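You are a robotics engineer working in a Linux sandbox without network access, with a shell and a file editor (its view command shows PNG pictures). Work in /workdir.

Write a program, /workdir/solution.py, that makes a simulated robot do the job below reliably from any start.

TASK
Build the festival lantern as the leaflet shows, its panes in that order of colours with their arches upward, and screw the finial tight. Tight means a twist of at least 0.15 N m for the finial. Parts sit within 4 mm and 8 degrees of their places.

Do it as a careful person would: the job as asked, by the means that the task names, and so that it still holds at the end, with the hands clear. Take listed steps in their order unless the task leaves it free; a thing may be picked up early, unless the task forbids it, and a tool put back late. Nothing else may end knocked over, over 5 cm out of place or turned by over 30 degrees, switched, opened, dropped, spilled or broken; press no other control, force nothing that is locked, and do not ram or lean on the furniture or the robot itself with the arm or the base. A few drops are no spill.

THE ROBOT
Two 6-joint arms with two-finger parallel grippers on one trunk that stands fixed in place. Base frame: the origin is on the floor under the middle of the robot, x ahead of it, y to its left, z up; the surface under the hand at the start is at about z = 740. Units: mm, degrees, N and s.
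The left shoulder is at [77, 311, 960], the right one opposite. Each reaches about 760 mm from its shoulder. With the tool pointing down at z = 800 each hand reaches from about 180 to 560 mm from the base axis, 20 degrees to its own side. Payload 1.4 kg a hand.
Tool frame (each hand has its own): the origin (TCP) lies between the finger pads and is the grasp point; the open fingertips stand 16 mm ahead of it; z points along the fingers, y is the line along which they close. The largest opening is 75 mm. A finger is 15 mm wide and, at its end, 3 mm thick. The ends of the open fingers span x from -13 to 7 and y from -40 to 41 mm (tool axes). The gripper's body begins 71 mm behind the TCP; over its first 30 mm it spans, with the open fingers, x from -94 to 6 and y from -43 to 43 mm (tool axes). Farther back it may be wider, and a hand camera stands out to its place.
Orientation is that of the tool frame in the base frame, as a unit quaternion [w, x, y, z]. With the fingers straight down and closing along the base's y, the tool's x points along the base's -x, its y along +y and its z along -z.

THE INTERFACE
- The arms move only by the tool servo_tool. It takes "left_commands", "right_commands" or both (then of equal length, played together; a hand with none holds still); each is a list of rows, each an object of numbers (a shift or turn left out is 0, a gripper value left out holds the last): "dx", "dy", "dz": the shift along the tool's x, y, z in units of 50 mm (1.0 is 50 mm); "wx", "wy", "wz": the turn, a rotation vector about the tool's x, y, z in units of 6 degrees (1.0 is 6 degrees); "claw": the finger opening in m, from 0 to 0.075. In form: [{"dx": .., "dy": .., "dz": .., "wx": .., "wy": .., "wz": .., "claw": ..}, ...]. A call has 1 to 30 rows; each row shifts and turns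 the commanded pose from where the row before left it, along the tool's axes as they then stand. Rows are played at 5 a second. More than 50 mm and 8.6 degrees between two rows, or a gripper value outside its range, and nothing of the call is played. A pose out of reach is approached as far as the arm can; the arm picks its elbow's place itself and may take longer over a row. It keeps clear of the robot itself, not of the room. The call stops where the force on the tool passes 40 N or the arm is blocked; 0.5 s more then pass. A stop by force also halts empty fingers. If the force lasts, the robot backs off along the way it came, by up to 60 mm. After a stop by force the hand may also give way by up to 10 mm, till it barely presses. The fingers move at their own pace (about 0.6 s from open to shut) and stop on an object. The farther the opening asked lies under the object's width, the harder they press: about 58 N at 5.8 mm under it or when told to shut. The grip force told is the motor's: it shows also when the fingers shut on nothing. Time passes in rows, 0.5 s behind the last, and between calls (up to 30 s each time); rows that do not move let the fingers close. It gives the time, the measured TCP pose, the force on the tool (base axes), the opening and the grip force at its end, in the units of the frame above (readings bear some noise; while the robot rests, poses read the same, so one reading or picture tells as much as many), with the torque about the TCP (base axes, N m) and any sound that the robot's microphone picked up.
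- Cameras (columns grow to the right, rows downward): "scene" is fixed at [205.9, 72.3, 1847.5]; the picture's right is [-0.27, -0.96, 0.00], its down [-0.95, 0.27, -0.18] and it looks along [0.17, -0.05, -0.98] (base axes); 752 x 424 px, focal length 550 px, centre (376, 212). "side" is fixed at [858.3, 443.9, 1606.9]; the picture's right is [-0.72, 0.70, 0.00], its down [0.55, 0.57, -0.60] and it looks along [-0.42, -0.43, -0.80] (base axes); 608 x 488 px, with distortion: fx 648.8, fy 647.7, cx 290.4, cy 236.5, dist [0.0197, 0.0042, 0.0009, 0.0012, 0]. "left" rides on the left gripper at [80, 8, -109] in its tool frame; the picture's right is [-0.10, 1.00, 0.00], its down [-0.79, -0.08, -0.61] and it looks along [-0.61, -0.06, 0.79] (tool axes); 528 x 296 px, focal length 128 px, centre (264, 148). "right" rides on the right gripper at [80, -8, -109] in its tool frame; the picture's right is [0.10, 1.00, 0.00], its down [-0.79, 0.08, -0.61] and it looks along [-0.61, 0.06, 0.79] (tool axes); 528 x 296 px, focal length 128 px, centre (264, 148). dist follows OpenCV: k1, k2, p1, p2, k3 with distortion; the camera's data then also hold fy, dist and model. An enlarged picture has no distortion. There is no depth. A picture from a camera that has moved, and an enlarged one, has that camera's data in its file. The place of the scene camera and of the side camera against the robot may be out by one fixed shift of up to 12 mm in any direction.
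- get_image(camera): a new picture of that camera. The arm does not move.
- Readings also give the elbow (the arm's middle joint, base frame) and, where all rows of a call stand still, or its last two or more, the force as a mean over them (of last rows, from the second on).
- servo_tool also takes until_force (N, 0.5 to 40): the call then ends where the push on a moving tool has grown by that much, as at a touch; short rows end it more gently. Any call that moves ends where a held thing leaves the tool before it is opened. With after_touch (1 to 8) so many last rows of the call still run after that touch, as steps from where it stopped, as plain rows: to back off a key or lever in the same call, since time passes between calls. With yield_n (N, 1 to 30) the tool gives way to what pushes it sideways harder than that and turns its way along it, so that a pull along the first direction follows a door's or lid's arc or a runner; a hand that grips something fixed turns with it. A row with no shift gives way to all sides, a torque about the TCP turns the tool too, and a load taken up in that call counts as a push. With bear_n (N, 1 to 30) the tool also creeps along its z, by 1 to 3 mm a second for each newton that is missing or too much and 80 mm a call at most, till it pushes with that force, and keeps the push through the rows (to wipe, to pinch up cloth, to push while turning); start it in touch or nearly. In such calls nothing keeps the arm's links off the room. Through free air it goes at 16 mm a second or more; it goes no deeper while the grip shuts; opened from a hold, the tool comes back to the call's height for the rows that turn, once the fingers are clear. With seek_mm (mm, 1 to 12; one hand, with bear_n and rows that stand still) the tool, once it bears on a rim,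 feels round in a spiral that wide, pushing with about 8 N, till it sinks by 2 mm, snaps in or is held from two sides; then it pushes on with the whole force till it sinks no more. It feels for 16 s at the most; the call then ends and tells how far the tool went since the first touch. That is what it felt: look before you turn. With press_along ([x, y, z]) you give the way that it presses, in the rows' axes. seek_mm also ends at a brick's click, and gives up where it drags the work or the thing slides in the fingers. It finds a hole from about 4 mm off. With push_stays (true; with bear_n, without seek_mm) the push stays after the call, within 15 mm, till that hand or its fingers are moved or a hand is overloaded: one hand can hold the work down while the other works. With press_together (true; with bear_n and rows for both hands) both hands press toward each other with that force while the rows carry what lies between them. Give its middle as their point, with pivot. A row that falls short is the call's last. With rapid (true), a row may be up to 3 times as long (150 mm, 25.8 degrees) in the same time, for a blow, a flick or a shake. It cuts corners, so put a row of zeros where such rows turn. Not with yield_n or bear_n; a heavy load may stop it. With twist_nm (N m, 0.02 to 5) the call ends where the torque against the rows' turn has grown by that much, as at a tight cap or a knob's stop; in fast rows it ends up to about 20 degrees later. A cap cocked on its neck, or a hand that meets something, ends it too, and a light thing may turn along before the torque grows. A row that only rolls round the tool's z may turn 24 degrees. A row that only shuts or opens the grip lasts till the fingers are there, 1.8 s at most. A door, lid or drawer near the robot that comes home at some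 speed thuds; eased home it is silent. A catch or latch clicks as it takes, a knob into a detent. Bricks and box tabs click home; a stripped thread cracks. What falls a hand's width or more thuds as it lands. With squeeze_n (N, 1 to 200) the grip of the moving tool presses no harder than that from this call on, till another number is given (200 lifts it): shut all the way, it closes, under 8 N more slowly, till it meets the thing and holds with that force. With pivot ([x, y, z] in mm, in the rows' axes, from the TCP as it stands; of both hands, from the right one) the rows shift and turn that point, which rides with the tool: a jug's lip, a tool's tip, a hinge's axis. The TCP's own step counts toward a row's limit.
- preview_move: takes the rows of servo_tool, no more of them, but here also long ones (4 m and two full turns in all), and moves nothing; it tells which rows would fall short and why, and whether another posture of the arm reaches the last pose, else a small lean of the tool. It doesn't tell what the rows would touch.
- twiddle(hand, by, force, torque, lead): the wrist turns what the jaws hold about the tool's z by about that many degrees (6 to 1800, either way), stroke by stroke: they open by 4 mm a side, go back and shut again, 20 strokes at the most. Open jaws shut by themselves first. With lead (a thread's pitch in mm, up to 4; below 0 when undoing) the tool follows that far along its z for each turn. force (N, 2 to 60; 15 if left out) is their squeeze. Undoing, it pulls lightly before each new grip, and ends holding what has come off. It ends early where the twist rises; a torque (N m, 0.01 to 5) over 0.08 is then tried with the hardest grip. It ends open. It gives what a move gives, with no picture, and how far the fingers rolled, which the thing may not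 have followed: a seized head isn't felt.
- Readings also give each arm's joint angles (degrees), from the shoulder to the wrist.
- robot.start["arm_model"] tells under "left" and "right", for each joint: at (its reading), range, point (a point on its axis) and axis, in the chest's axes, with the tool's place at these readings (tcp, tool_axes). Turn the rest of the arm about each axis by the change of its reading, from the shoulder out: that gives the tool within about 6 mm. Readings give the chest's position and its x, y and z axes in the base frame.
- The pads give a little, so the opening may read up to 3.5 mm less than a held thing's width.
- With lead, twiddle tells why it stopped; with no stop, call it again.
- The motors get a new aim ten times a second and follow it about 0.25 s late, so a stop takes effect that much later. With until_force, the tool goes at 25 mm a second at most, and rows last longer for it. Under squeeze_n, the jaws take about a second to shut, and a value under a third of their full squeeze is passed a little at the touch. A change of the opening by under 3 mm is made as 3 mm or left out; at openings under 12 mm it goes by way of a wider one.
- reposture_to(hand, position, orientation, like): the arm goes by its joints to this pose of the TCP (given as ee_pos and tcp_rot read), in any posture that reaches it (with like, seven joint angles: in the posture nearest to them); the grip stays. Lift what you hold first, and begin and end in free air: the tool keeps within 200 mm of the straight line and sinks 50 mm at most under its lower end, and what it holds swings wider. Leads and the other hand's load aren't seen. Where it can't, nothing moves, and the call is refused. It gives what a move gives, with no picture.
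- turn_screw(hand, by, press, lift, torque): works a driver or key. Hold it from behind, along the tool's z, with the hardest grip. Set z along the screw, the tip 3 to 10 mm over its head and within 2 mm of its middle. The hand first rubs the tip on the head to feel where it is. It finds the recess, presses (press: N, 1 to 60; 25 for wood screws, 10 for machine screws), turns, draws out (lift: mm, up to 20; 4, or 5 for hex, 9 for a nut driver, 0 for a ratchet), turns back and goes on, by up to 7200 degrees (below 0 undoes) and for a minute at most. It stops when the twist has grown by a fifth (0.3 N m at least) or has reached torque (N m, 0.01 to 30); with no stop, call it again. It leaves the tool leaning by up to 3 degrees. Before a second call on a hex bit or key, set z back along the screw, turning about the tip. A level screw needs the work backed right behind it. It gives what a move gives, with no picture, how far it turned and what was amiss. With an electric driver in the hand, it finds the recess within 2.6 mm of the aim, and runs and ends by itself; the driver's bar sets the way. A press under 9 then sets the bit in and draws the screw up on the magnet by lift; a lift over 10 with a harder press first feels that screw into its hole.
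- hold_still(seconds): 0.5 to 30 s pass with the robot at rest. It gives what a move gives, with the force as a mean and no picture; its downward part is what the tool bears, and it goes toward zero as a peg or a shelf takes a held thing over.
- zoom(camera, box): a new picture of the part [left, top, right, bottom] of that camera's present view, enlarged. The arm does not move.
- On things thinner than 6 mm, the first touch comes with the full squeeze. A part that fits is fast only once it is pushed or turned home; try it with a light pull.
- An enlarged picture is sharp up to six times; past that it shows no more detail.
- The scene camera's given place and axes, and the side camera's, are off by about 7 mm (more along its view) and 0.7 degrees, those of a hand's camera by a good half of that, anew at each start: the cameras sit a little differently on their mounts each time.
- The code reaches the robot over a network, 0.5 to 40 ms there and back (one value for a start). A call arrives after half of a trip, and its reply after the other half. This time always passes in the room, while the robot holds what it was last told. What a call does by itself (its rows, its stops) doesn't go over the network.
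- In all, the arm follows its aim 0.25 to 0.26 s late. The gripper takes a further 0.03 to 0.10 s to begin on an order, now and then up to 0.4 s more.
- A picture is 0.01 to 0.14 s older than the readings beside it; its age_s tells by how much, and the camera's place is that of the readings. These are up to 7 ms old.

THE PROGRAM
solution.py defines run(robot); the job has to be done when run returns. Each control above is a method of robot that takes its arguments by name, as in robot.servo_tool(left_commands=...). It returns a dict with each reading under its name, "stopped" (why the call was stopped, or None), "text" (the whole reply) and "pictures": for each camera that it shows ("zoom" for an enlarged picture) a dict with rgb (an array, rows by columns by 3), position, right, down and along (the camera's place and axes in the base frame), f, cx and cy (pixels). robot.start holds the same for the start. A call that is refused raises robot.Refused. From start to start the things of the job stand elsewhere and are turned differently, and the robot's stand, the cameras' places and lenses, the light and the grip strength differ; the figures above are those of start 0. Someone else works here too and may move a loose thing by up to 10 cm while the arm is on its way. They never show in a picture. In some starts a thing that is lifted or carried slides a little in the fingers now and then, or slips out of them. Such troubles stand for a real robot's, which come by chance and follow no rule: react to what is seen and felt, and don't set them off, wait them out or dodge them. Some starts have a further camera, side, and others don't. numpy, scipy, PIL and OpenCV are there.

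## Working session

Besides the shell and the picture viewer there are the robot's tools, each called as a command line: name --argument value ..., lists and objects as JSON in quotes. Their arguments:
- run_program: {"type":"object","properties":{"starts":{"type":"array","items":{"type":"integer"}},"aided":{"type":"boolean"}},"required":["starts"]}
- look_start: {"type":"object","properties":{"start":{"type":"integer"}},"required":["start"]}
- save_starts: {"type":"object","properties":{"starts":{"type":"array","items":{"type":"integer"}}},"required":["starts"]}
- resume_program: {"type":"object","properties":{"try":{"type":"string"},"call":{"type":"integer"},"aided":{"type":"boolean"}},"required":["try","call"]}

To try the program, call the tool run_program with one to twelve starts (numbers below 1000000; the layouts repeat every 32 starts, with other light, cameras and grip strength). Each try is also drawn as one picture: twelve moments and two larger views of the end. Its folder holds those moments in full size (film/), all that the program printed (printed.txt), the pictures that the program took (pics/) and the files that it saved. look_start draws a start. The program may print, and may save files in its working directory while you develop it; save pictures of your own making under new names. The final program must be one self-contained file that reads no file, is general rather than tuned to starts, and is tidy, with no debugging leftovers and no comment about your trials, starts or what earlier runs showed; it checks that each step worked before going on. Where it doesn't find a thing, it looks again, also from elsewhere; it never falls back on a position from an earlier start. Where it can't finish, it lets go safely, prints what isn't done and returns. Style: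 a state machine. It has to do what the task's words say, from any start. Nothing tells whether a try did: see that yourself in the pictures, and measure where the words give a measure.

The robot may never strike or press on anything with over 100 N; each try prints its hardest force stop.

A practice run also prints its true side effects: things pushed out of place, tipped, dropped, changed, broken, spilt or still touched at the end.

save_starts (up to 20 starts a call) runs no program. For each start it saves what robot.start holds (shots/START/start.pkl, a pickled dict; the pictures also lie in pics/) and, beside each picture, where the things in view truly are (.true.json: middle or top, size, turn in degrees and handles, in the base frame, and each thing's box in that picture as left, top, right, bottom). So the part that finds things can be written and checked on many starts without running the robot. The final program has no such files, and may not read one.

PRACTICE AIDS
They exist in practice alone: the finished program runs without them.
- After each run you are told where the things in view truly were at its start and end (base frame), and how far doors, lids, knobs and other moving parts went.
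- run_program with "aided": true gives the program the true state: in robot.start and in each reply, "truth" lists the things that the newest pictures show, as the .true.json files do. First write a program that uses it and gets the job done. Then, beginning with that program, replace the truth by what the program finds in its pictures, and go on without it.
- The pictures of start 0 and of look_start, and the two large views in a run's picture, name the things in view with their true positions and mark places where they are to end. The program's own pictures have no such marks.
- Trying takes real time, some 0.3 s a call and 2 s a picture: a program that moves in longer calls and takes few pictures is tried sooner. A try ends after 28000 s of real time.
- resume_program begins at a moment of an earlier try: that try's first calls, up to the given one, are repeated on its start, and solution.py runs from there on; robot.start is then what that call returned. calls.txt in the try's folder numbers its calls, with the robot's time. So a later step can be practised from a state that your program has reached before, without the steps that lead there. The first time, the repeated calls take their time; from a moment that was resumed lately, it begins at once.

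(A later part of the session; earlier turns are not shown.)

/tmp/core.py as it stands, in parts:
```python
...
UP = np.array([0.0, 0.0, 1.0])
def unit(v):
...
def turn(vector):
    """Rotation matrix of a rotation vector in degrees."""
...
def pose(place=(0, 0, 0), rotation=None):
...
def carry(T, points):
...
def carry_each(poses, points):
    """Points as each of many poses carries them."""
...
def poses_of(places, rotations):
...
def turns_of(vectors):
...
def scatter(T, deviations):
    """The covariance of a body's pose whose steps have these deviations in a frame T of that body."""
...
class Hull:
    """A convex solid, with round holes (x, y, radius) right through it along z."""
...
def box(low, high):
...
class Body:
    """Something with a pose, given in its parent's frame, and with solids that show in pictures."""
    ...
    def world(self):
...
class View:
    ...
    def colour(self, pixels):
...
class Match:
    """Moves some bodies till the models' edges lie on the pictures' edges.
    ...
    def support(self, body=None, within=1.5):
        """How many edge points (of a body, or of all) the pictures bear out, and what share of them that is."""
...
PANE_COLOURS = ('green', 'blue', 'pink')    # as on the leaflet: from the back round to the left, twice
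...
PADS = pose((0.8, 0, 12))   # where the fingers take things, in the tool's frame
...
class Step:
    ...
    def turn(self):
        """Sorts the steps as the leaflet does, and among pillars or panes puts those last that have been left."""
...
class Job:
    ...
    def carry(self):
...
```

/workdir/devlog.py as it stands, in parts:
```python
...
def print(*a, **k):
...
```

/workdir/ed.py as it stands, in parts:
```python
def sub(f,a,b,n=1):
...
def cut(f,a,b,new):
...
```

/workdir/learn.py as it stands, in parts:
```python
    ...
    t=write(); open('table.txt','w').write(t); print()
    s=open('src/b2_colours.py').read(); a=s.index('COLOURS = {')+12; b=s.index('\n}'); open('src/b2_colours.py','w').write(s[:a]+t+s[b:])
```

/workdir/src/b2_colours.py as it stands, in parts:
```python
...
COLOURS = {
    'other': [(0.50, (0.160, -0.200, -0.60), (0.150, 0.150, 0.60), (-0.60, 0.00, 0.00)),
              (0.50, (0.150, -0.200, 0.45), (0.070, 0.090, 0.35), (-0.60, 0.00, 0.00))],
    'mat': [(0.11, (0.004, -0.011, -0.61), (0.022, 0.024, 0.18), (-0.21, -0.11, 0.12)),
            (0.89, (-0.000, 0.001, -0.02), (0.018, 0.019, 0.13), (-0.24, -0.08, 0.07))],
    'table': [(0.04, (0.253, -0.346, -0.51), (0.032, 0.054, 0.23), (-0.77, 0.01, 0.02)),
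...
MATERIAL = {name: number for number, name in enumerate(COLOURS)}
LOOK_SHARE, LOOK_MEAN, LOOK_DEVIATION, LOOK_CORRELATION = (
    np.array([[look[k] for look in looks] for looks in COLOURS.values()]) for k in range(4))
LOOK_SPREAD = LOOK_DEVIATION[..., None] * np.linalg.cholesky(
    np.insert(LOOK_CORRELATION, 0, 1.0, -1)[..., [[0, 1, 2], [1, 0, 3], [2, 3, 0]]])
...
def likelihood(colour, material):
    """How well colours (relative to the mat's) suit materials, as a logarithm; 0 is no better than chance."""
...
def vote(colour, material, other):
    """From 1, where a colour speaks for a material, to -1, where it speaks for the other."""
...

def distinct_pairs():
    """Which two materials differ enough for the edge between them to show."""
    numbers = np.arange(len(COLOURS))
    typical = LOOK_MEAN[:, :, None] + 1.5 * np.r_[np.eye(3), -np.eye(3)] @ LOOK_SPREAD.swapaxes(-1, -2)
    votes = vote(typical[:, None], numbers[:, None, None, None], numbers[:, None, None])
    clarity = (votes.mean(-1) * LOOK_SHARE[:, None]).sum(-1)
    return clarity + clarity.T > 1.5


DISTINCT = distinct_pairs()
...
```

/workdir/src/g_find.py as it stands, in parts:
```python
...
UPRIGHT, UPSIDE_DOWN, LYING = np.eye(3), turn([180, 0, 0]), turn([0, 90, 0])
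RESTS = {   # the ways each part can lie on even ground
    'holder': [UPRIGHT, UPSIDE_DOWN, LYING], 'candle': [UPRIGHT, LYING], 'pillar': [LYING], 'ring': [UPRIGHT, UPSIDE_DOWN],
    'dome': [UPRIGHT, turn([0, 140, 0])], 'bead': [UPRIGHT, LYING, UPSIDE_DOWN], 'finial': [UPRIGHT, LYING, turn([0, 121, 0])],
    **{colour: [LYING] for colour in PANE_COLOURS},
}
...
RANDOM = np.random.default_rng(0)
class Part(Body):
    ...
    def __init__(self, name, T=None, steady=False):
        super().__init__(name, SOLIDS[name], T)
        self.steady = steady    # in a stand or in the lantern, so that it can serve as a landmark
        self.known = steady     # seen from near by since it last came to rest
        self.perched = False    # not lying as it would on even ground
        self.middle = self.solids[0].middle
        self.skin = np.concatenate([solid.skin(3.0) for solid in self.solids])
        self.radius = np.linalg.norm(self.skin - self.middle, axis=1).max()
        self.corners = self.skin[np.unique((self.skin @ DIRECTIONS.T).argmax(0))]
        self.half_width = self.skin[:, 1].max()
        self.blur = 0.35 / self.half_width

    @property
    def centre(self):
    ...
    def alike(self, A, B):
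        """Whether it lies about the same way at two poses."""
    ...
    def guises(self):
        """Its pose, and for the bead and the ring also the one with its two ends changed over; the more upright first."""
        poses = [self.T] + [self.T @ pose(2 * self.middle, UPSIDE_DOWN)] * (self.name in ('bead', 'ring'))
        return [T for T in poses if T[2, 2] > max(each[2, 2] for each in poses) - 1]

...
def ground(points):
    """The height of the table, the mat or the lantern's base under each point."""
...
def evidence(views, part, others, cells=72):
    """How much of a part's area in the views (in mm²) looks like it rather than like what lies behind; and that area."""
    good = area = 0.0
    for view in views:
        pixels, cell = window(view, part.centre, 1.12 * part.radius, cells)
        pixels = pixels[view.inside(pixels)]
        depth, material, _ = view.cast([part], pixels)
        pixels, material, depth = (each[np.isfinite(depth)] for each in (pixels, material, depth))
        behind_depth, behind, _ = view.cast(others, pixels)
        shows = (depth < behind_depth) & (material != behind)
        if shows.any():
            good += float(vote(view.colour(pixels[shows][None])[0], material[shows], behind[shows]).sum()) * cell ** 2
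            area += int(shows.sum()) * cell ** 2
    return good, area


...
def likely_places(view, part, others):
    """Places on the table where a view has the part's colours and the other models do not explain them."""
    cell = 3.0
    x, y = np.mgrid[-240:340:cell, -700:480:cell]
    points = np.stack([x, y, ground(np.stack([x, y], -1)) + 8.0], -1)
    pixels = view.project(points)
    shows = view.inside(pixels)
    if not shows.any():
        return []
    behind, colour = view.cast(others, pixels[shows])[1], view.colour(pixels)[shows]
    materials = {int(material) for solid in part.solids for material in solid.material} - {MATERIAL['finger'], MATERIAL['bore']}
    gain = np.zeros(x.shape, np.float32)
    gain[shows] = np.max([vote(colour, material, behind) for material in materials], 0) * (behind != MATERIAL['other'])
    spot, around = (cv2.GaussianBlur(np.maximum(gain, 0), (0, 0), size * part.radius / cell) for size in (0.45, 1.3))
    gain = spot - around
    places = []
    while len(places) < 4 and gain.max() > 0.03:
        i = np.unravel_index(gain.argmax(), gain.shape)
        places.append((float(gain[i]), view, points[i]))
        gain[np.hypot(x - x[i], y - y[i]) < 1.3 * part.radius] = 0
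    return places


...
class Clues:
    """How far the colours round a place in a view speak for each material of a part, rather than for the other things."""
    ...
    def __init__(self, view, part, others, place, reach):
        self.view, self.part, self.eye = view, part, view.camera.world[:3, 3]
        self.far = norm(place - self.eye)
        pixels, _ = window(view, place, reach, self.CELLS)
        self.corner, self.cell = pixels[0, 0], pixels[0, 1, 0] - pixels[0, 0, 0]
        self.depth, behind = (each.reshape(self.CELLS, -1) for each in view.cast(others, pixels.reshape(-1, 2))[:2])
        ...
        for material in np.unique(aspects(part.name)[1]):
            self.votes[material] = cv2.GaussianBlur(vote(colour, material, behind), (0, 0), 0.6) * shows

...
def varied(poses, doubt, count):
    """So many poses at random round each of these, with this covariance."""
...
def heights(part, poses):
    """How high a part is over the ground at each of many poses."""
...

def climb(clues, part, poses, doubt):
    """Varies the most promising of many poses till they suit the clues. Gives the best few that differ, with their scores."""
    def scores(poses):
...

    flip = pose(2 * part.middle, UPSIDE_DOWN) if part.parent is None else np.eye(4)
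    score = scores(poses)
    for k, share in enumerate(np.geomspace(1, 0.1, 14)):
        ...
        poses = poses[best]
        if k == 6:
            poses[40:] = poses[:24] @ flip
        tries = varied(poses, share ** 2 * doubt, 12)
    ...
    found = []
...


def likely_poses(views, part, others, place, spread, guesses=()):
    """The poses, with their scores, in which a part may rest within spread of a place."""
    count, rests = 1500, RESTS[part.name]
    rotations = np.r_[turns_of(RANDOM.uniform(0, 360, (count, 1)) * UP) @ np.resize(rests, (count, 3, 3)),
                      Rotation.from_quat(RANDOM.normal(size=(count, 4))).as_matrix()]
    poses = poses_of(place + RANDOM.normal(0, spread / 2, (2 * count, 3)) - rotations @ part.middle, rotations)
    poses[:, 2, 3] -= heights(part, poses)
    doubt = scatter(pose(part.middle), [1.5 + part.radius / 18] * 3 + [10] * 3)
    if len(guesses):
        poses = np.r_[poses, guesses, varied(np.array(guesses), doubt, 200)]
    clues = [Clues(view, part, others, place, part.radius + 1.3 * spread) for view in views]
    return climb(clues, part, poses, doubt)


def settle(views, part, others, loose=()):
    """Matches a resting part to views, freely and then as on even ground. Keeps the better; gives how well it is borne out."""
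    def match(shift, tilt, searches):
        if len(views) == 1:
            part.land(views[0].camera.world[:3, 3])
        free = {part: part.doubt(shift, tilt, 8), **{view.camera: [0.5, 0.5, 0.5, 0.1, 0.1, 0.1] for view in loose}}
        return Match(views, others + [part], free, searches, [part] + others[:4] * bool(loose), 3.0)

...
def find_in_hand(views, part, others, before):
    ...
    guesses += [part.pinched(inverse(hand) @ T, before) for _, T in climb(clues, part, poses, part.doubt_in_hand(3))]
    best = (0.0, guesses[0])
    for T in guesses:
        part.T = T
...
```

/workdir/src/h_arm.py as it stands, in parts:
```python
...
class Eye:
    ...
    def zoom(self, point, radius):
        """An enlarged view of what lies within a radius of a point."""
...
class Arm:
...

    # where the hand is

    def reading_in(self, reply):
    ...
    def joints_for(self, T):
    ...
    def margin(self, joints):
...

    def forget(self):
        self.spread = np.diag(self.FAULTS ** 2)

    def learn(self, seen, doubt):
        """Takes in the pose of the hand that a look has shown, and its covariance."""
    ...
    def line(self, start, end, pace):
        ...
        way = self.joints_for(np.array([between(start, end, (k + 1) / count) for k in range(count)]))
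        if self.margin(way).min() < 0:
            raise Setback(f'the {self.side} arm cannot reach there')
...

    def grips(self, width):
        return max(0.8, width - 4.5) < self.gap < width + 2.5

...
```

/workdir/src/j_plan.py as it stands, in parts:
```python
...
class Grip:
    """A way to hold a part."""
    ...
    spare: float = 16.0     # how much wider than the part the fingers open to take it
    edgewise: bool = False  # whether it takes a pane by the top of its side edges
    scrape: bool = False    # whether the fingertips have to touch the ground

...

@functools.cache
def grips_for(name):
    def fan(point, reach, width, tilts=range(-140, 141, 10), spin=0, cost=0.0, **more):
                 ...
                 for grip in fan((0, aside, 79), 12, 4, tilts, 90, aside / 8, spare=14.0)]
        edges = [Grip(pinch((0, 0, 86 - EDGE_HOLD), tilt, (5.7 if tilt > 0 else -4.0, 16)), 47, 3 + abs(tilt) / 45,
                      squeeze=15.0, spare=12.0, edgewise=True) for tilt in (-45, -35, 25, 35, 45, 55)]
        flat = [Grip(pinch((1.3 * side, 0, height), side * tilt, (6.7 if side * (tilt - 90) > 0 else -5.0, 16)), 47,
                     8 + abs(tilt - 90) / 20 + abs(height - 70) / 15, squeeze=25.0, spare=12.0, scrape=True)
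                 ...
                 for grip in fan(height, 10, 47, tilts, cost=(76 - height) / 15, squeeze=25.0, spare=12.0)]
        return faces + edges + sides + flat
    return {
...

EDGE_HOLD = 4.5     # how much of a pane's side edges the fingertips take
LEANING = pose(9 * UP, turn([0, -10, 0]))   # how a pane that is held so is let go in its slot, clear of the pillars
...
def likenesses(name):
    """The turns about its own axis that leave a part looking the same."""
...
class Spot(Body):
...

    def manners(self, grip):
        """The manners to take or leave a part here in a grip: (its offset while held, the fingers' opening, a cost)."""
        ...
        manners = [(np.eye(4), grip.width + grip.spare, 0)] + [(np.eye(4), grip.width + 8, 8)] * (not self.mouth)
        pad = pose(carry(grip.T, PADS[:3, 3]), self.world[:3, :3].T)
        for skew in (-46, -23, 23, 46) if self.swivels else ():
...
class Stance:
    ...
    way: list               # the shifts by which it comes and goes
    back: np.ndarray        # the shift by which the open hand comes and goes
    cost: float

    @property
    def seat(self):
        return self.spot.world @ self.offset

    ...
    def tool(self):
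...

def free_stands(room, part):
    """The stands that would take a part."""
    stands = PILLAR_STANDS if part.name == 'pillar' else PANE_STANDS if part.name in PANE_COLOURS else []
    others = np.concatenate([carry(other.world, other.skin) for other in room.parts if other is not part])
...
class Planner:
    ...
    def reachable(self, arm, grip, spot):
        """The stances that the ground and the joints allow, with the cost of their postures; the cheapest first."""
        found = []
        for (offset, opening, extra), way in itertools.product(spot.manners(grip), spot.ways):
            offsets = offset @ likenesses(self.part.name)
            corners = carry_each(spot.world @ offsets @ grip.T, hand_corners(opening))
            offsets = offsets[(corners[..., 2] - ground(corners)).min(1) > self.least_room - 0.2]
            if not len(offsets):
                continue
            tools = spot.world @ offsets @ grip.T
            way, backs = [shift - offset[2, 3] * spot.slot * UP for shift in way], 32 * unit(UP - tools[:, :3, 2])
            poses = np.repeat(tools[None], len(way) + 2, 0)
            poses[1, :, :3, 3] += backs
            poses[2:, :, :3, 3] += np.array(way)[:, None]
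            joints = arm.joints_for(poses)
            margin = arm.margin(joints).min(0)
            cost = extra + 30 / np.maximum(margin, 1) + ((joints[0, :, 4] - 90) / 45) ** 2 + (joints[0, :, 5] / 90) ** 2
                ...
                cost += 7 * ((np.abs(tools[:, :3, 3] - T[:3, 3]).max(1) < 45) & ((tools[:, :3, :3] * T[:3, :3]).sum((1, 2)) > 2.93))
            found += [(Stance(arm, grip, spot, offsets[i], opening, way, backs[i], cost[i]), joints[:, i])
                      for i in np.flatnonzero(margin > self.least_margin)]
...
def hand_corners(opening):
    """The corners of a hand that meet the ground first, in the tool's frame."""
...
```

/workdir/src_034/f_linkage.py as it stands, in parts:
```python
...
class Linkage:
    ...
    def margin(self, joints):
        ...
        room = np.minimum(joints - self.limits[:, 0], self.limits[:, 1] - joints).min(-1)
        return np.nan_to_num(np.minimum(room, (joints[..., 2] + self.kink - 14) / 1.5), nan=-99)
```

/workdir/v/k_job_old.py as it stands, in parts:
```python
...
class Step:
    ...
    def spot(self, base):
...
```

View /workdir/v/a.png

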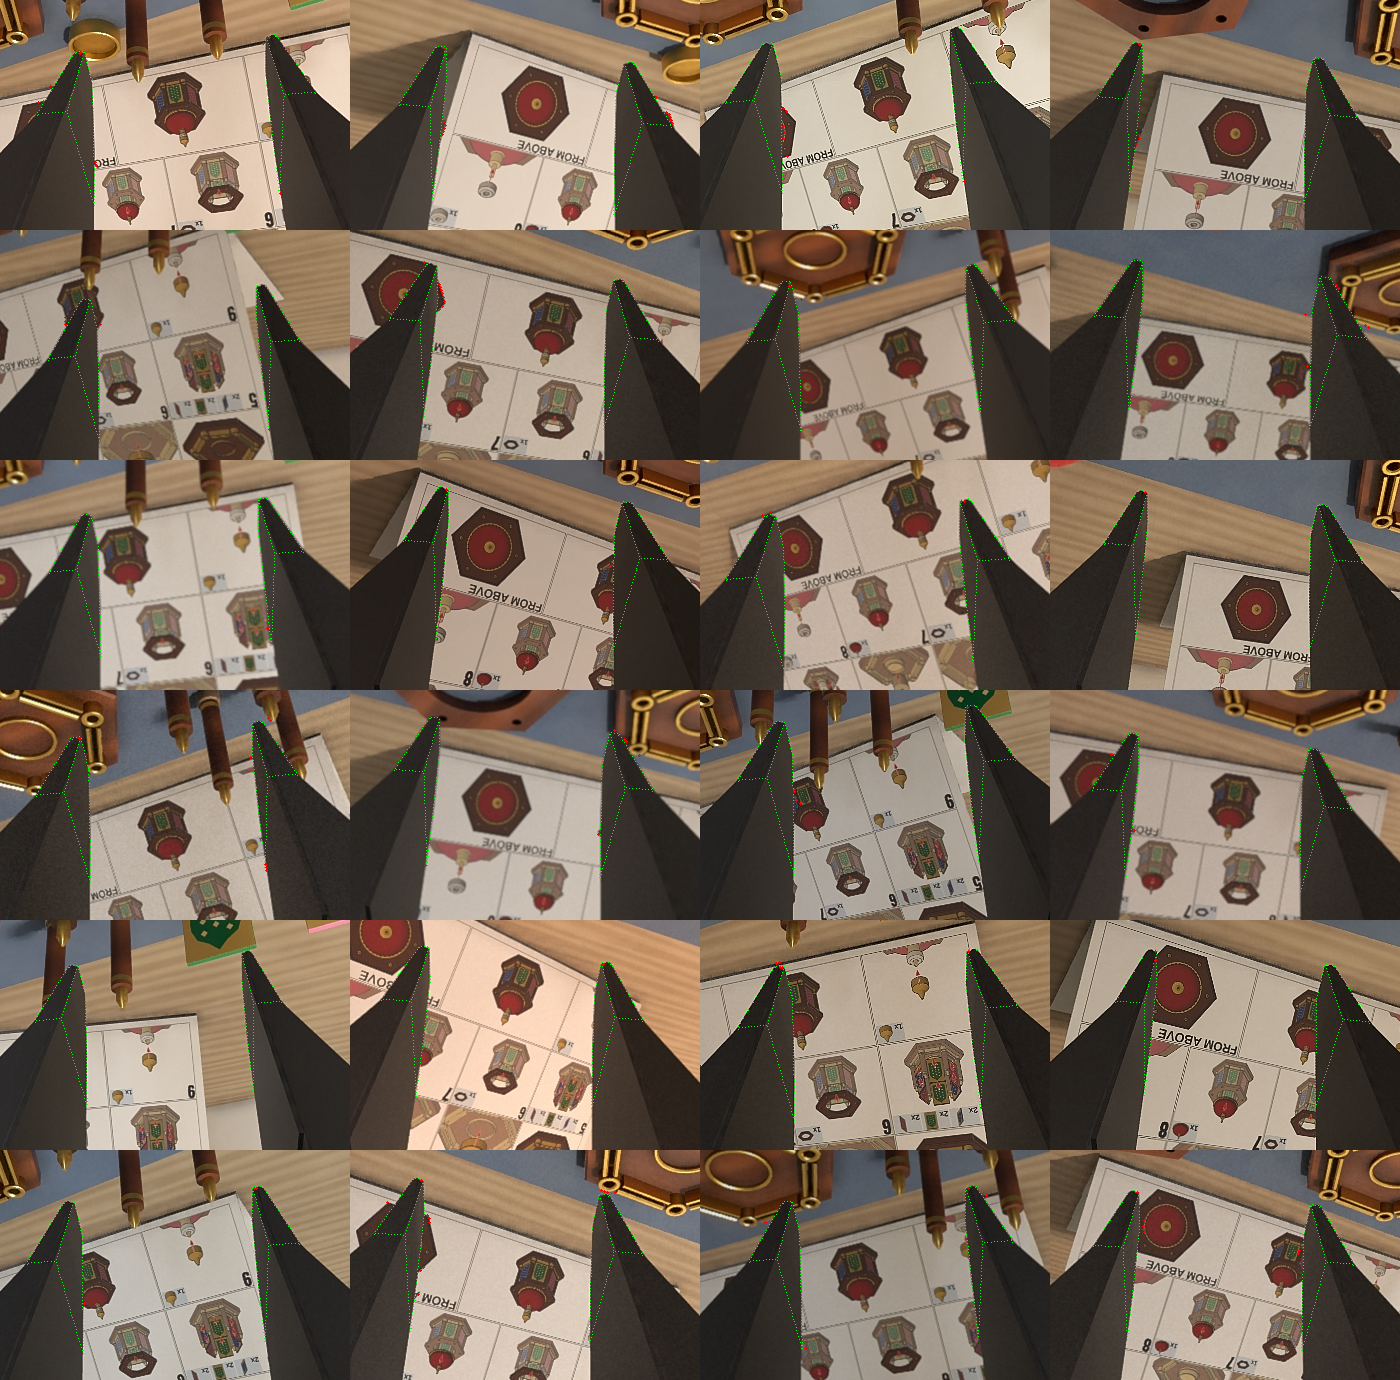

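```bash
cd /workdir && export OMP_NUM_THREADS=1 && python3 seg.py 043_start73 780 804 'play l n2 |play r n2 | obs' | cut -c1-190 | head -32; ls runs/043_start73/ck08*|head -3; python3 seg.py 043_start68 590 660 'play l n2 |play r n2 | obs' | cut -c1-140 | head -40
```

```text
783 FIND find_part True pink [71.6 246.7 2.1] ax[5.7 57] | E [.90 .48 -7] tilt 92 z0 perched False moved 74
783 STATE examine pink sb1 rt2154
784 play l n22 tcp [80.7 289.4 118.8] err [-.39 1.4 .71] .35 F [-.60 .90 -.20] gap 0
787 play l n17 tcp [53.9 297.8 119.6] err [.06 1.7 -.61] .39 F [1.4 -.10 -.60] gap 0
789 FIND find_near True pink [71.1 246.4 10.1] ax[6.1 57] | E [.64 .12 -.04] tilt 92 z-.03 perched True moved 6.9
789 STATE choose pink sb1 rt2168
789 STATE plan pink sb1 rt2168
789 STATE choose pink sb1 rt2171
789 STATE plan blue sb1 rt2171
789 take l at [9 269 2] tilt28 w47 c11.5 q[-5 39 102 45 62 -102] | put l at [-150 -43 2] tilt28 w47 c.80 q[53 29 122 6 73 -33]
789 STATE fetch blue sb1 rt2175
790 play l n15 claw 59 tcp [14.7 323.7 88.9] err [-.29 1.3 .40] .14 F [-.50 0 -.30] gap 59.3
792 blue [9.4 269.1 2.2] ax[6.2 57] | E [.05 -.14 .21] tilt 90 moved [-.03 -.05 .04 -.06 .08 -.02] sup 172/.97
793 play l n6 tcp [15.1 322.9 48.3] err [-.10 .66 .10] .26 F [.50 0 -.10] gap 59.3
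795 blue [9.4 269 2.2] ax[6.2 57] | E [.08 -.23 .18] tilt 90 moved [-.01 -.01 -.09 .03 .05 -.01] sup 180/.97
796 play l n5 tcp [14 315.2 18.6] err [-.62 .73 .90] .08 F [.10 -.10 .70] gap 59.3
798 blue [9.4 268.9 2.2] ax[6.2 57] | E [.07 -.30 .14] tilt 90 moved [0 0 -.07 0 .06 -.02] sup 187/.96
800 play l n6 claw 0 {'squeeze_n': 25} tcp [15.3 315 14.5] err [.16 .07 -.37] .20 F [.30 .40 .20] gap 46
802 play l n5 tcp [17.3 315.3 34.8] err [.71 .46 -.84] .19 F [.60 .20 .20] gap 46
804 blue [11.5 268.6 21.9] ax[6.2 57] | E [.15 -.69 -.19] tilt 90 moved [-.66 -.56 .05 -.12 .18 -.01] sup 160/.93
804 STATE carry blue sb1 rt2210
804 SETBACK carry the hand has no room for the blue
804 STATE recover blue sb2 rt2210
804 STATE plan blue sb2 rt2210
804 SETBACK plan the blue cannot be put anywhere as it is held
804 STATE recover blue sb3 rt2216
804 STATE plan blue sb3 rt2216
804 SETBACK plan the blue cannot be put anywhere as it is held
804 STATE recover blue sb4 rt2223
804 STATE plan blue sb4 rt2223
804 SETBACK plan the blue cannot be put anywhere as it is held
804 STATE recover blue sb5 rt2228
runs/043_start73/ck0804_recover.pkl
595 blue [-21.7 -33.9 35.9] ax[-.12 .26] | E [.18 .32 -.11] tilt 0 moved [.21 -.04 -.17 .46 -.08 .12] sup 100/.87
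595 STATE fit blue sb0 rt1825
599 blue [-20.6 -33.4 34.2] ax[-.42 .32] | E [.09 -.12 .16] tilt 0 moved [-.04 .01 .07 .32 .08 .07] sup 92/.76
603 blue [-22 -30.9 30.1] ax[.26 -.06] | E [.22 .06 .05] tilt 0 moved [.17 -.12 .17 -.05 -.21 -.08] sup 111/.83
604 play l n3 tcp [-21.8 -30.2 122.9] err [.42 2.1 -.62] .39 F [-1.6 -.10 .50] gap 3.2
607 blue [-20.1 -31.3 33.3] ax[.45 -.29] | E [.19 .48 .32] tilt 1 moved [-.09 -.02 -.04 .02 .03 -.04] sup 112/.84
611 blue [-21.4 -30.3 31.4] ax[1.1 -.82] | E [.40 .07 .40] tilt 2 moved [.09 .01 .10 -.01 -.06 .02] sup 107/.80
612 play l n3 tcp [-21.9 -31.9 123.9] err [-.15 1.7 -1.9] .37 F [-.70 .30 -1] gap 3.2
615 blue [-20 -32.5 33.6] ax[.41 -.30] | E [.33 .24 -.42] tilt 1 moved [-.08 -.01 -.10 -.02 .04 -.02] sup 109/.85
619 blue [-19.7 -33.3 34.6] ax[.16 -.49] | E [.38 .33 -.36] tilt 1 moved [-.11 .04 .05 .10 .29 .16] sup 101/.76
620 play l n6 tcp [-30.1 -47.5 119.1] err [.88 1.2 -.35] .15 F [-.80 .50 0] gap 3.2
623 blue [-29.3 -48.1 29.1] ax[.78 -.74] | E [.30 .38 .05] tilt 1 moved [-.03 -.11 -.01 -.15 .01 -.01] sup 71/.81
624 play l n3 tcp [-30.6 -47.1 119.7] err [.18 1.9 -2.7] .25 F [.30 -1.4 -.20] gap 3.2
627 blue [-28.4 -48.4 28.9] ax[.03 -.17] | E [-.42 .48 -.08] tilt 0 moved [-.03 .02 -.06 -.03 .01 -.01] sup 63/.76
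631 blue [-27.2 -49.9 32] ax[-.18 0] | E [-.36 .07 .01] tilt 0 moved [-.12 .06 .10 .05 -.01 -.13] sup 40/.63
635 blue [-26.9 -50.3 32.1] ax[-.19 .06] | E [.01 .79 .07] tilt 0 moved [-.08 -.02 -.46 -.01 0 -.05] sup 68/.75
639 blue [-29 -48.1 29] ax[.11 -.25] | E [.09 .72 .04] tilt 0 moved [-.03 -.03 .31 -.09 .02 .02] sup 71/.83
643 blue [-29.4 -47.9 29.9] ax[.38 -.53] | E [-.12 .68 -.07] tilt 0 moved [.02 -.66 -.19 -.23 -.01 .02] sup 61/.88
647 blue [-27.2 -49.9 33.3] ax[-.17 -.04] | E [-.32 .09 -.66] tilt 0 moved [-.01 .73 .25 .43 -.01 -.06] sup 67/.80
648 play l n4 tcp [-30.6 -47.5 114.7] err [.49 1.9 -1.4] .20 F [-.20 -.70 .30] gap 3.2
651 blue [-27.7 -49.2 24.8] ax[-.23 .03] | E [.09 .79 -.18] tilt 0 moved [-.02 -.12 .21 -.12 .01 -.02] sup 40/.79
652 play l n4 tcp [-31 -47.6 106] err [.22 1.8 -.06] .07 F [.50 -.30 2.5] gap 3.2
655 blue [-27.7 -49.1 15.8] ax[-.50 .27] | E [-.08 .10 -.15] tilt 0 moved [-.01 .16 -.10 .18 0 -.02] sup 49/.89
655 STATE release blue sb0 rt1923
656 play l n3 claw 18 tcp [-30.3 -47.7 105.7] err [.62 1.3 -.15] .07 F [.70 -.90 .10] gap 18.4
657 play l n5 tcp [-34.3 -44.5 136.6] err [1.6 1.7 -3] .39 F [.30 -.40 -.10] gap 18.4
657 STATE check blue sb0 rt1935
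660 blue [-27.5 -48.7 15.9] ax[-.77 -.41] | E [-.10 1 -.11] tilt 0 moved [-.97 .37 -.14 .45 .69 -.01] sup 103/.85
```

```bash
cd /workdir && export OMP_NUM_THREADS=1 && python3 - <<'E'
from dev import *
numbers = np.arange(len(COLOURS)); N=list(COLOURS)
typical = LOOK_MEAN[:, :, None] + 1.5 * np.r_[np.eye(3), -np.eye(3)] @ LOOK_SPREAD.swapaxes(-1, -2)
votes = vote(typical[:, None], numbers[:, None, None, None], numbers[:, None, None])
c = (votes.mean(-1) * LOOK_SHARE[:, None]).sum(-1); c=c+c.T
for i,n in enumerate(N): print(n,[(N[j],round(float(c[i,j]),1)) for j in numbers if j!=i and not DISTINCT[i,j]])
E
cat t_near.py t_find.py | head -70
```

```text
other [('table', 1.8), ('backdrop', 1.1), ('finger', 1.5), ('bead', 1.3)]
mat []
table [('other', 1.8), ('backdrop', 0.8)]
backdrop [('other', 1.1), ('table', 0.8), ('bead', 0.9)]
board [('stand', 0.5)]
wood []
wood side [('bore', 1.4)]
bore [('wood side', 1.4)]
brass [('gilt', 1.1)]
brass side [('outer gilt', 1.3)]
gilt [('brass', 1.1), ('frame', 0.8)]
outer gilt [('brass side', 1.3), ('inner gilt', 1.4)]
inner gilt [('outer gilt', 1.4)]
frame [('gilt', 0.8)]
flame []
stand [('board', 0.5)]
finger [('other', 1.5)]
wax []
bead [('other', 1.3), ('backdrop', 0.9)]
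red []
pink []
blue []
green []
from dev import *
# find_near on pairs of zoom views from run 034 sight() observations, starting from a disturbed pose
def one(a):
    run,k1,k2,pi=a; O=pickle.load(open(f'runs/{run}/obs.pkl','rb')); n=int(run.split('start')[1])
    v1,_,_=rebuild(run,O,k1); v2,scene,parts=rebuild(run,O,k2); p=parts[pi]; T=p.T.copy(); rng=np.random.default_rng(k1)
    views=[v1[1].kept(),v2[1].kept()]; p.T=p.resting(p.centre+rng.normal(0,7,3),Rotation.random(random_state=k1).as_matrix()); t=time.time()
    ok=find_near(views,p,[b for b in scene if b is not p and b.name not in('hand','cam')])
    return f'{run} {k1},{k2} {p.name} ok{ok} dc{p.centre-carry(T,p.middle)} dax {angle_between(p.T[:3,2],T[:3,2]):.1f} z{T[2,2]:.2f} perched {p.perched} base{angle_between(views[0].camera.T[:3,3]-p.centre,views[1].camera.T[:3,3]-p.centre):.0f} {time.time()-t:.1f}s'
if __name__=='__main__':
    jobs=[]
    for run in sys.argv[1:]:
        O=pickle.load(open(f'runs/{run}/obs.pkl','rb')); seen=set()
        for k in range(8,len(O)-2):
            f=O[k]['free']
            if len(f)==1 and O[k+1]['free']==f and O[k-1]['free']!=f and not O[k]['parts'][f[0]][3] and not O[k+1]['parts'][f[0]][3] and not O[k]['parts'][f[0]][2] and (f[0],tuple((O[k]['parts'][f[0]][1][:3,3]/20).round())) not in seen:
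                seen.add((f[0],tuple((O[k]['parts'][f[0]][1][:3,3]/20).round()))); jobs.append((run,k,k+1,f[0]))
    from multiprocessing import Pool
    print('\n'.join(Pool(2).map(one,jobs[:44],1)))
from dev import *
def truth(n):
    d={}
    for cam in ('scene','side','left','right'):
        for t in json.load(open(f'shots/{n%32}/pics/000_{cam}.true.json'))['things']: d[t['name'].split()[-1]]=np.array(t['centre'])-origin(n)
    return d
S=pickle.load(open('s006.pkl','rb'))
def one(n):
    d=f'runs/006_start{n}/pics/'; P=[loadpic(d+f) for f in('004_scene.png','006_zoom.png','007_zoom.png','008_zoom.png')]; t=time.time()
    cam=Body('cam',T=S[n][0]); bal=S[n][1]; vs=[View(p,cam,bal) for p in P]; scene=stocked(); old=dict(S[n][2])
    L=Room(pose(origin(n)),S[n][3]).leaflet; scene.append(L); out=f'{n} '; tr=truth(n)
    for k in('dome','ring','candle','holder','bead','finial'):
        p=Part(k); t=time.time(); ok=find_part(vs[1:],p,scene)
        if ok:
            scene.append(p)
            out+=f'{k} {norm(p.centre-tr.get(k,carry(old[k],p.middle))):.0f} t{angle_between(p.T[:3,2],UP):.0f}/{angle_between(old[k][:3,2],UP):.0f}{"P"*p.perched} {time.time()-t:.0f}s; '
        else: out+=k+' MISSING; '
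    ims=[]
    for p in scene[17:]:
        v=min(vs[1:],key=lambda v:np.abs((v.project(p.centre)-v.size/2)/v.size).max()); c=v.project(p.centre); s=50/(p.radius*v.f/norm(p.centre-cam.T[:3,3]))
        ims.append(cv2.getRectSubPix(overlay(v,scene,s,only=[p],spacing=2/s),(120,120),tuple(map(float,(c+.5)*s))))
    return out,ims+[ims[0]*0]*(6-len(ims))
if __name__=='__main__':
    from multiprocessing import Pool
    N=[32,33,34,35,38,39,40,41]; R=Pool(2).map(one,N); print('\n'.join(r[0] for r in R)); sheet(sum([r[1] for r in R],[]),12,'v/a.png')
```

```bash
cd /workdir && cp -r src src_043
python3 - <<'E'
from ed import *
# colours: kin
sub('b2_colours.py','''def distinct_pairs():''','''KIN = np.arange(len(COLOURS))
KIN[MATERIAL['wood side']] = MATERIAL['wood']   # a side that is turned up to the light looks like a top


def testimony(colour, material, behind):
    """As vote, for a part that may lie any way up in front of something."""
    own = np.maximum(likelihood(colour, material), likelihood(colour, KIN[material]))
    return np.tanh((own - likelihood(colour, behind)) / 2) * (KIN[material] != KIN[behind])


def distinct_pairs():''')
sub('g_find.py',"(material != behind)\n","(KIN[material] != KIN[behind])\n")
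sub('g_find.py',"float(vote(view.colour(pixels[shows]","float(testimony(view.colour(pixels[shows]")
sub('g_find.py',"np.max([vote(colour, material, behind)","np.max([testimony(colour, material, behind)")
sub('g_find.py',"GaussianBlur(vote(colour, material, behind)","GaussianBlur(testimony(colour, material, behind)")
sub('g_find.py',"""    'holder': [UPRIGHT, UPSIDE_DOWN, LYING], 'candle': [UPRIGHT, LYING], 'pillar': [LYING], 'ring': [UPRIGHT, UPSIDE_DOWN],
    'dome': [UPRIGHT, turn([0, 140, 0])], 'bead': [UPRIGHT, LYING, UPSIDE_DOWN], 'finial': [UPRIGHT, LYING, turn([0, 121, 0])],
    **{colour: [LYING] for colour in PANE_COLOURS},""","""    'holder': [UPRIGHT, UPSIDE_DOWN, LYING], 'candle': [UPRIGHT, LYING], 'pillar': [LYING, UPRIGHT],
    'ring': [UPRIGHT, UPSIDE_DOWN], 'dome': [UPRIGHT, turn([0, 140, 0])], 'bead': [UPRIGHT, LYING, UPSIDE_DOWN],
    'finial': [UPRIGHT, LYING, turn([0, 121, 0])], **{colour: [LYING] for colour in PANE_COLOURS},""")
sub('g_find.py',"def climb(clues, part, poses, doubt):","def climb(clues, part, poses, doubt, flips=False):")
sub('g_find.py',"    flip = pose(2 * part.middle, UPSIDE_DOWN) if part.parent is None else np.eye(4)\n","")
sub('g_find.py',"""        if k == 6:
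            poses[40:] = poses[:24] @ flip""","""        if flips and k == 6:
            poses[40:] = poses[:24] @ part.flip""")
sub('g_find.py',"""        self.blur = 0.35 / self.half_width
""","""        self.blur = 0.35 / self.half_width
        self.flip = pose(2 * self.middle, UPSIDE_DOWN)  # changes its two ends over
""")
sub('g_find.py',"[self.T @ pose(2 * self.middle, UPSIDE_DOWN)]","[self.T @ self.flip]")
cut('g_find.py',"def likely_poses(","def settle(",'''def likely_poses(views, part, others, place, spread, guesses=()):
    """The poses, with their scores, in which a part may rest within spread of a place; then the best for each rest."""
    def strewn(rotations):
        poses = poses_of(place + RANDOM.normal(0, spread / 2, (len(rotations), 3)) - rotations @ part.middle, rotations)
        poses[:, 2, 3] -= heights(part, poses)
        return poses

    clues = [Clues(view, part, others, place, part.radius + 1.3 * spread) for view in views]
    rests, shift = RESTS[part.name], 1.5 + part.radius / 18
    level = [strewn(turns_of(RANDOM.uniform(0, 360, (700, 1)) * UP) @ rest) for rest in rests]
    doubt = scatter(pose(part.middle), [shift] * 3 + [10] * 3)
    poses = level + [strewn(Rotation.from_quat(RANDOM.normal(size=(1500, 4))).as_matrix())]
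    poses += [guesses, varied(np.array(guesses), doubt, 200)] if len(guesses) else []
    found = climb(clues, part, np.concatenate(poses), doubt, True)
    for rest, poses in zip(rests, level) if len(views) > 1 else ():
        best = climb(clues, part, poses, scatter(pose(part.middle, rest.T), [shift, shift, 0.01, 0.01, 0.01, 10]))[:1]
        found += [each for each in best if not any(part.alike(each[1], T) for _, T in found)]
    return found


''')
sub('g_find.py',"""    best = (0.0, guesses[0])
    for T in guesses:""","""    guesses += [part.T @ part.flip] * (part.name == 'pillar')
    best = (0.0, guesses[0])
    for T in guesses:""")
# linkage, arm
sub('f_linkage.py',"- 14) / 1.5)","- 14) / 3)")
sub('h_arm.py',"if self.margin(way).min() < 0:","if self.margin(way).min() < min(0, self.margin(self.joints) - 2):")
sub('h_arm.py','''    def grips(self, width):
        return max(0.8, width - 4.5) < self.gap < width + 2.5''','''    def grips(self, width):
        return max(0.8, width - 4.5) < self.gap < width + 1.2''')
sub('h_arm.py','''    # where the hand is
''','''    def find_fingertips(self):
        """Finds where the hand's camera sits, from the fingertips in its picture. Tells whether they show well."""
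        camera, tips = self.eye.body, Body('fingertips', self.tool.solids[2::3], parent=self.tool)
        scene = [self.tool, Body('backdrop', [Hull(box((-900, -900, 100), (900, 900, 110)), 'backdrop')], parent=self.tool)]
        view, given = self.eye.zoom(carry(self.tool.T, [-10, 0, 0]), 42), camera.T
        match = Match([view], scene, {camera: [3.5, 3.5, 3.5, 0.35, 0.35, 0.35]}, [36, 24, 16, 10, 6, 4], [tips], 3.0)
        self.ready = match.support()[1] > 0.6
        if not self.ready:
            camera.T = given
        return self.ready

    # where the hand is
''')
sub('h_arm.py','''    def forget(self):
        self.spread = np.diag(self.FAULTS ** 2)

''','')
# planner
sub('j_plan.py',"    edgewise: bool = False  # whether it takes a pane by the top of its side edges\n","")
cut('j_plan.py',"        edges = [Grip(","        flat = [Grip(","")
sub('j_plan.py',"faces + edges + sides + flat","faces + sides + flat")
cut('j_plan.py',"EDGE_HOLD = 4.5","@functools.cache\ndef likenesses","")
cut('j_plan.py',"    def manners(self, grip):","        pad = pose(carry",'''    def manners(self, grip, held):
        """The manners to take or leave a part here in a grip: (its offset while held, the fingers' opening, a cost)."""
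        opening = grip.width + grip.spare
        if self.slot and self.parent:   # a hand that leans inward reaches a farther slot
            leans = (0, 6, 10, 14, 18) if grip.width < 10 else ()
            return [(pose(rotation=turn([0, -lean, 0])), opening, lean / 2 + 5 * (lean > 0)) for lean in leans]
        manners = [(np.eye(4), opening, 0)]
        if not self.mouth:
            manners += [(pose(height * self.world[2, :3]), grip.width + 8, 8 + 2 * height) for height in (0, 2, 5)[:1 + 2 * held]]
''')
sub('j_plan.py','''    back: np.ndarray        # the shift by which the open hand comes and goes
''','''    home: np.ndarray        # the last shift of the hand, which stands a leaning pane upright
    back: np.ndarray        # the shift by which the open hand comes and goes
''')
cut('j_plan.py','''
    @property
    def short(self):''',"\n\ndef free_stands","")
cut('j_plan.py',"        found = []\n        for (offset, opening","            joints = arm.joints_for(poses)",'''        found = []
        for (offset, opening, extra), way in itertools.product(spot.manners(grip, arm.load is self.part), spot.ways):
            offsets = offset @ likenesses(self.part.name)
            corners = carry_each(spot.world @ offsets @ grip.T, hand_corners(opening))
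            offsets = offsets[(corners[..., 2] - ground(corners)).min(1) > self.least_room - 0.2]
            if not len(offsets):
                continue
            tools = spot.world @ offsets @ grip.T
            home = carry(grip.T, PADS[:3, 3])[2] * (spot.world - spot.world @ offset)[:3, 2] * spot.slot
            shifts = [home, home] + way + [8 * UP] * bool(home.any())
            poses, backs = np.repeat(tools[None], len(shifts), 0), 32 * unit(UP - tools[:, :3, 2])
            poses[..., :3, 3] += np.array(shifts)[:, None]
            poses[1, :, :3, 3] += backs
''')
sub('j_plan.py',"opening, way, backs[i], cost[i])","opening, way, home, backs[i], cost[i])")
E
grep -n "short\|edgewise\|forget" src/*.py devlog.py; cat t_bel.py
```

```text
src/b_geom.py:101:    """The shortest rotation that takes direction a to direction b."""
src/k_job.py:113:                arm.forget()
src/k_job.py:410:            if abs(off[1]) < 0.8 and norm(off[:3]) < (1.1 if grip.edgewise else 1.8):
src/k_job.py:439:        mouth = put.spot.mouth - put.short
src/k_job.py:457:        elif not put.short:
src/k_job.py:459:        if mouth and not put.short and self.lift() > 2.8:
from dev import *
def one(run):
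    O=pickle.load(open(f'runs/{run}/obs.pkl','rb')); out=[]; n=0
    for k in range(8,len(O),5):
        try: vs,scene,parts=rebuild(run,O,k)
        except Exception as e: continue
        for p in parts:
            others=[b for b in scene if b is not p]; good,area=evidence(vs[:1],p,others,40); sc=vs[0].f/norm(p.centre-vs[0].camera.world[:3,3])
            if area>max(700,120/sc**2):
                n+=1
                if good<0.0*area: out.append(f'{run} o{O[k]["n"]} {p.name} {p.centre.round()} {good/area:.2f} area {area:.0f}')
    return f'{run} n={n} low={len(out)}\n'+'\n'.join(out[:14])
if __name__=='__main__':
    from multiprocessing import Pool
    print('\n'.join(Pool(2).map(one,sys.argv[1:])))
```

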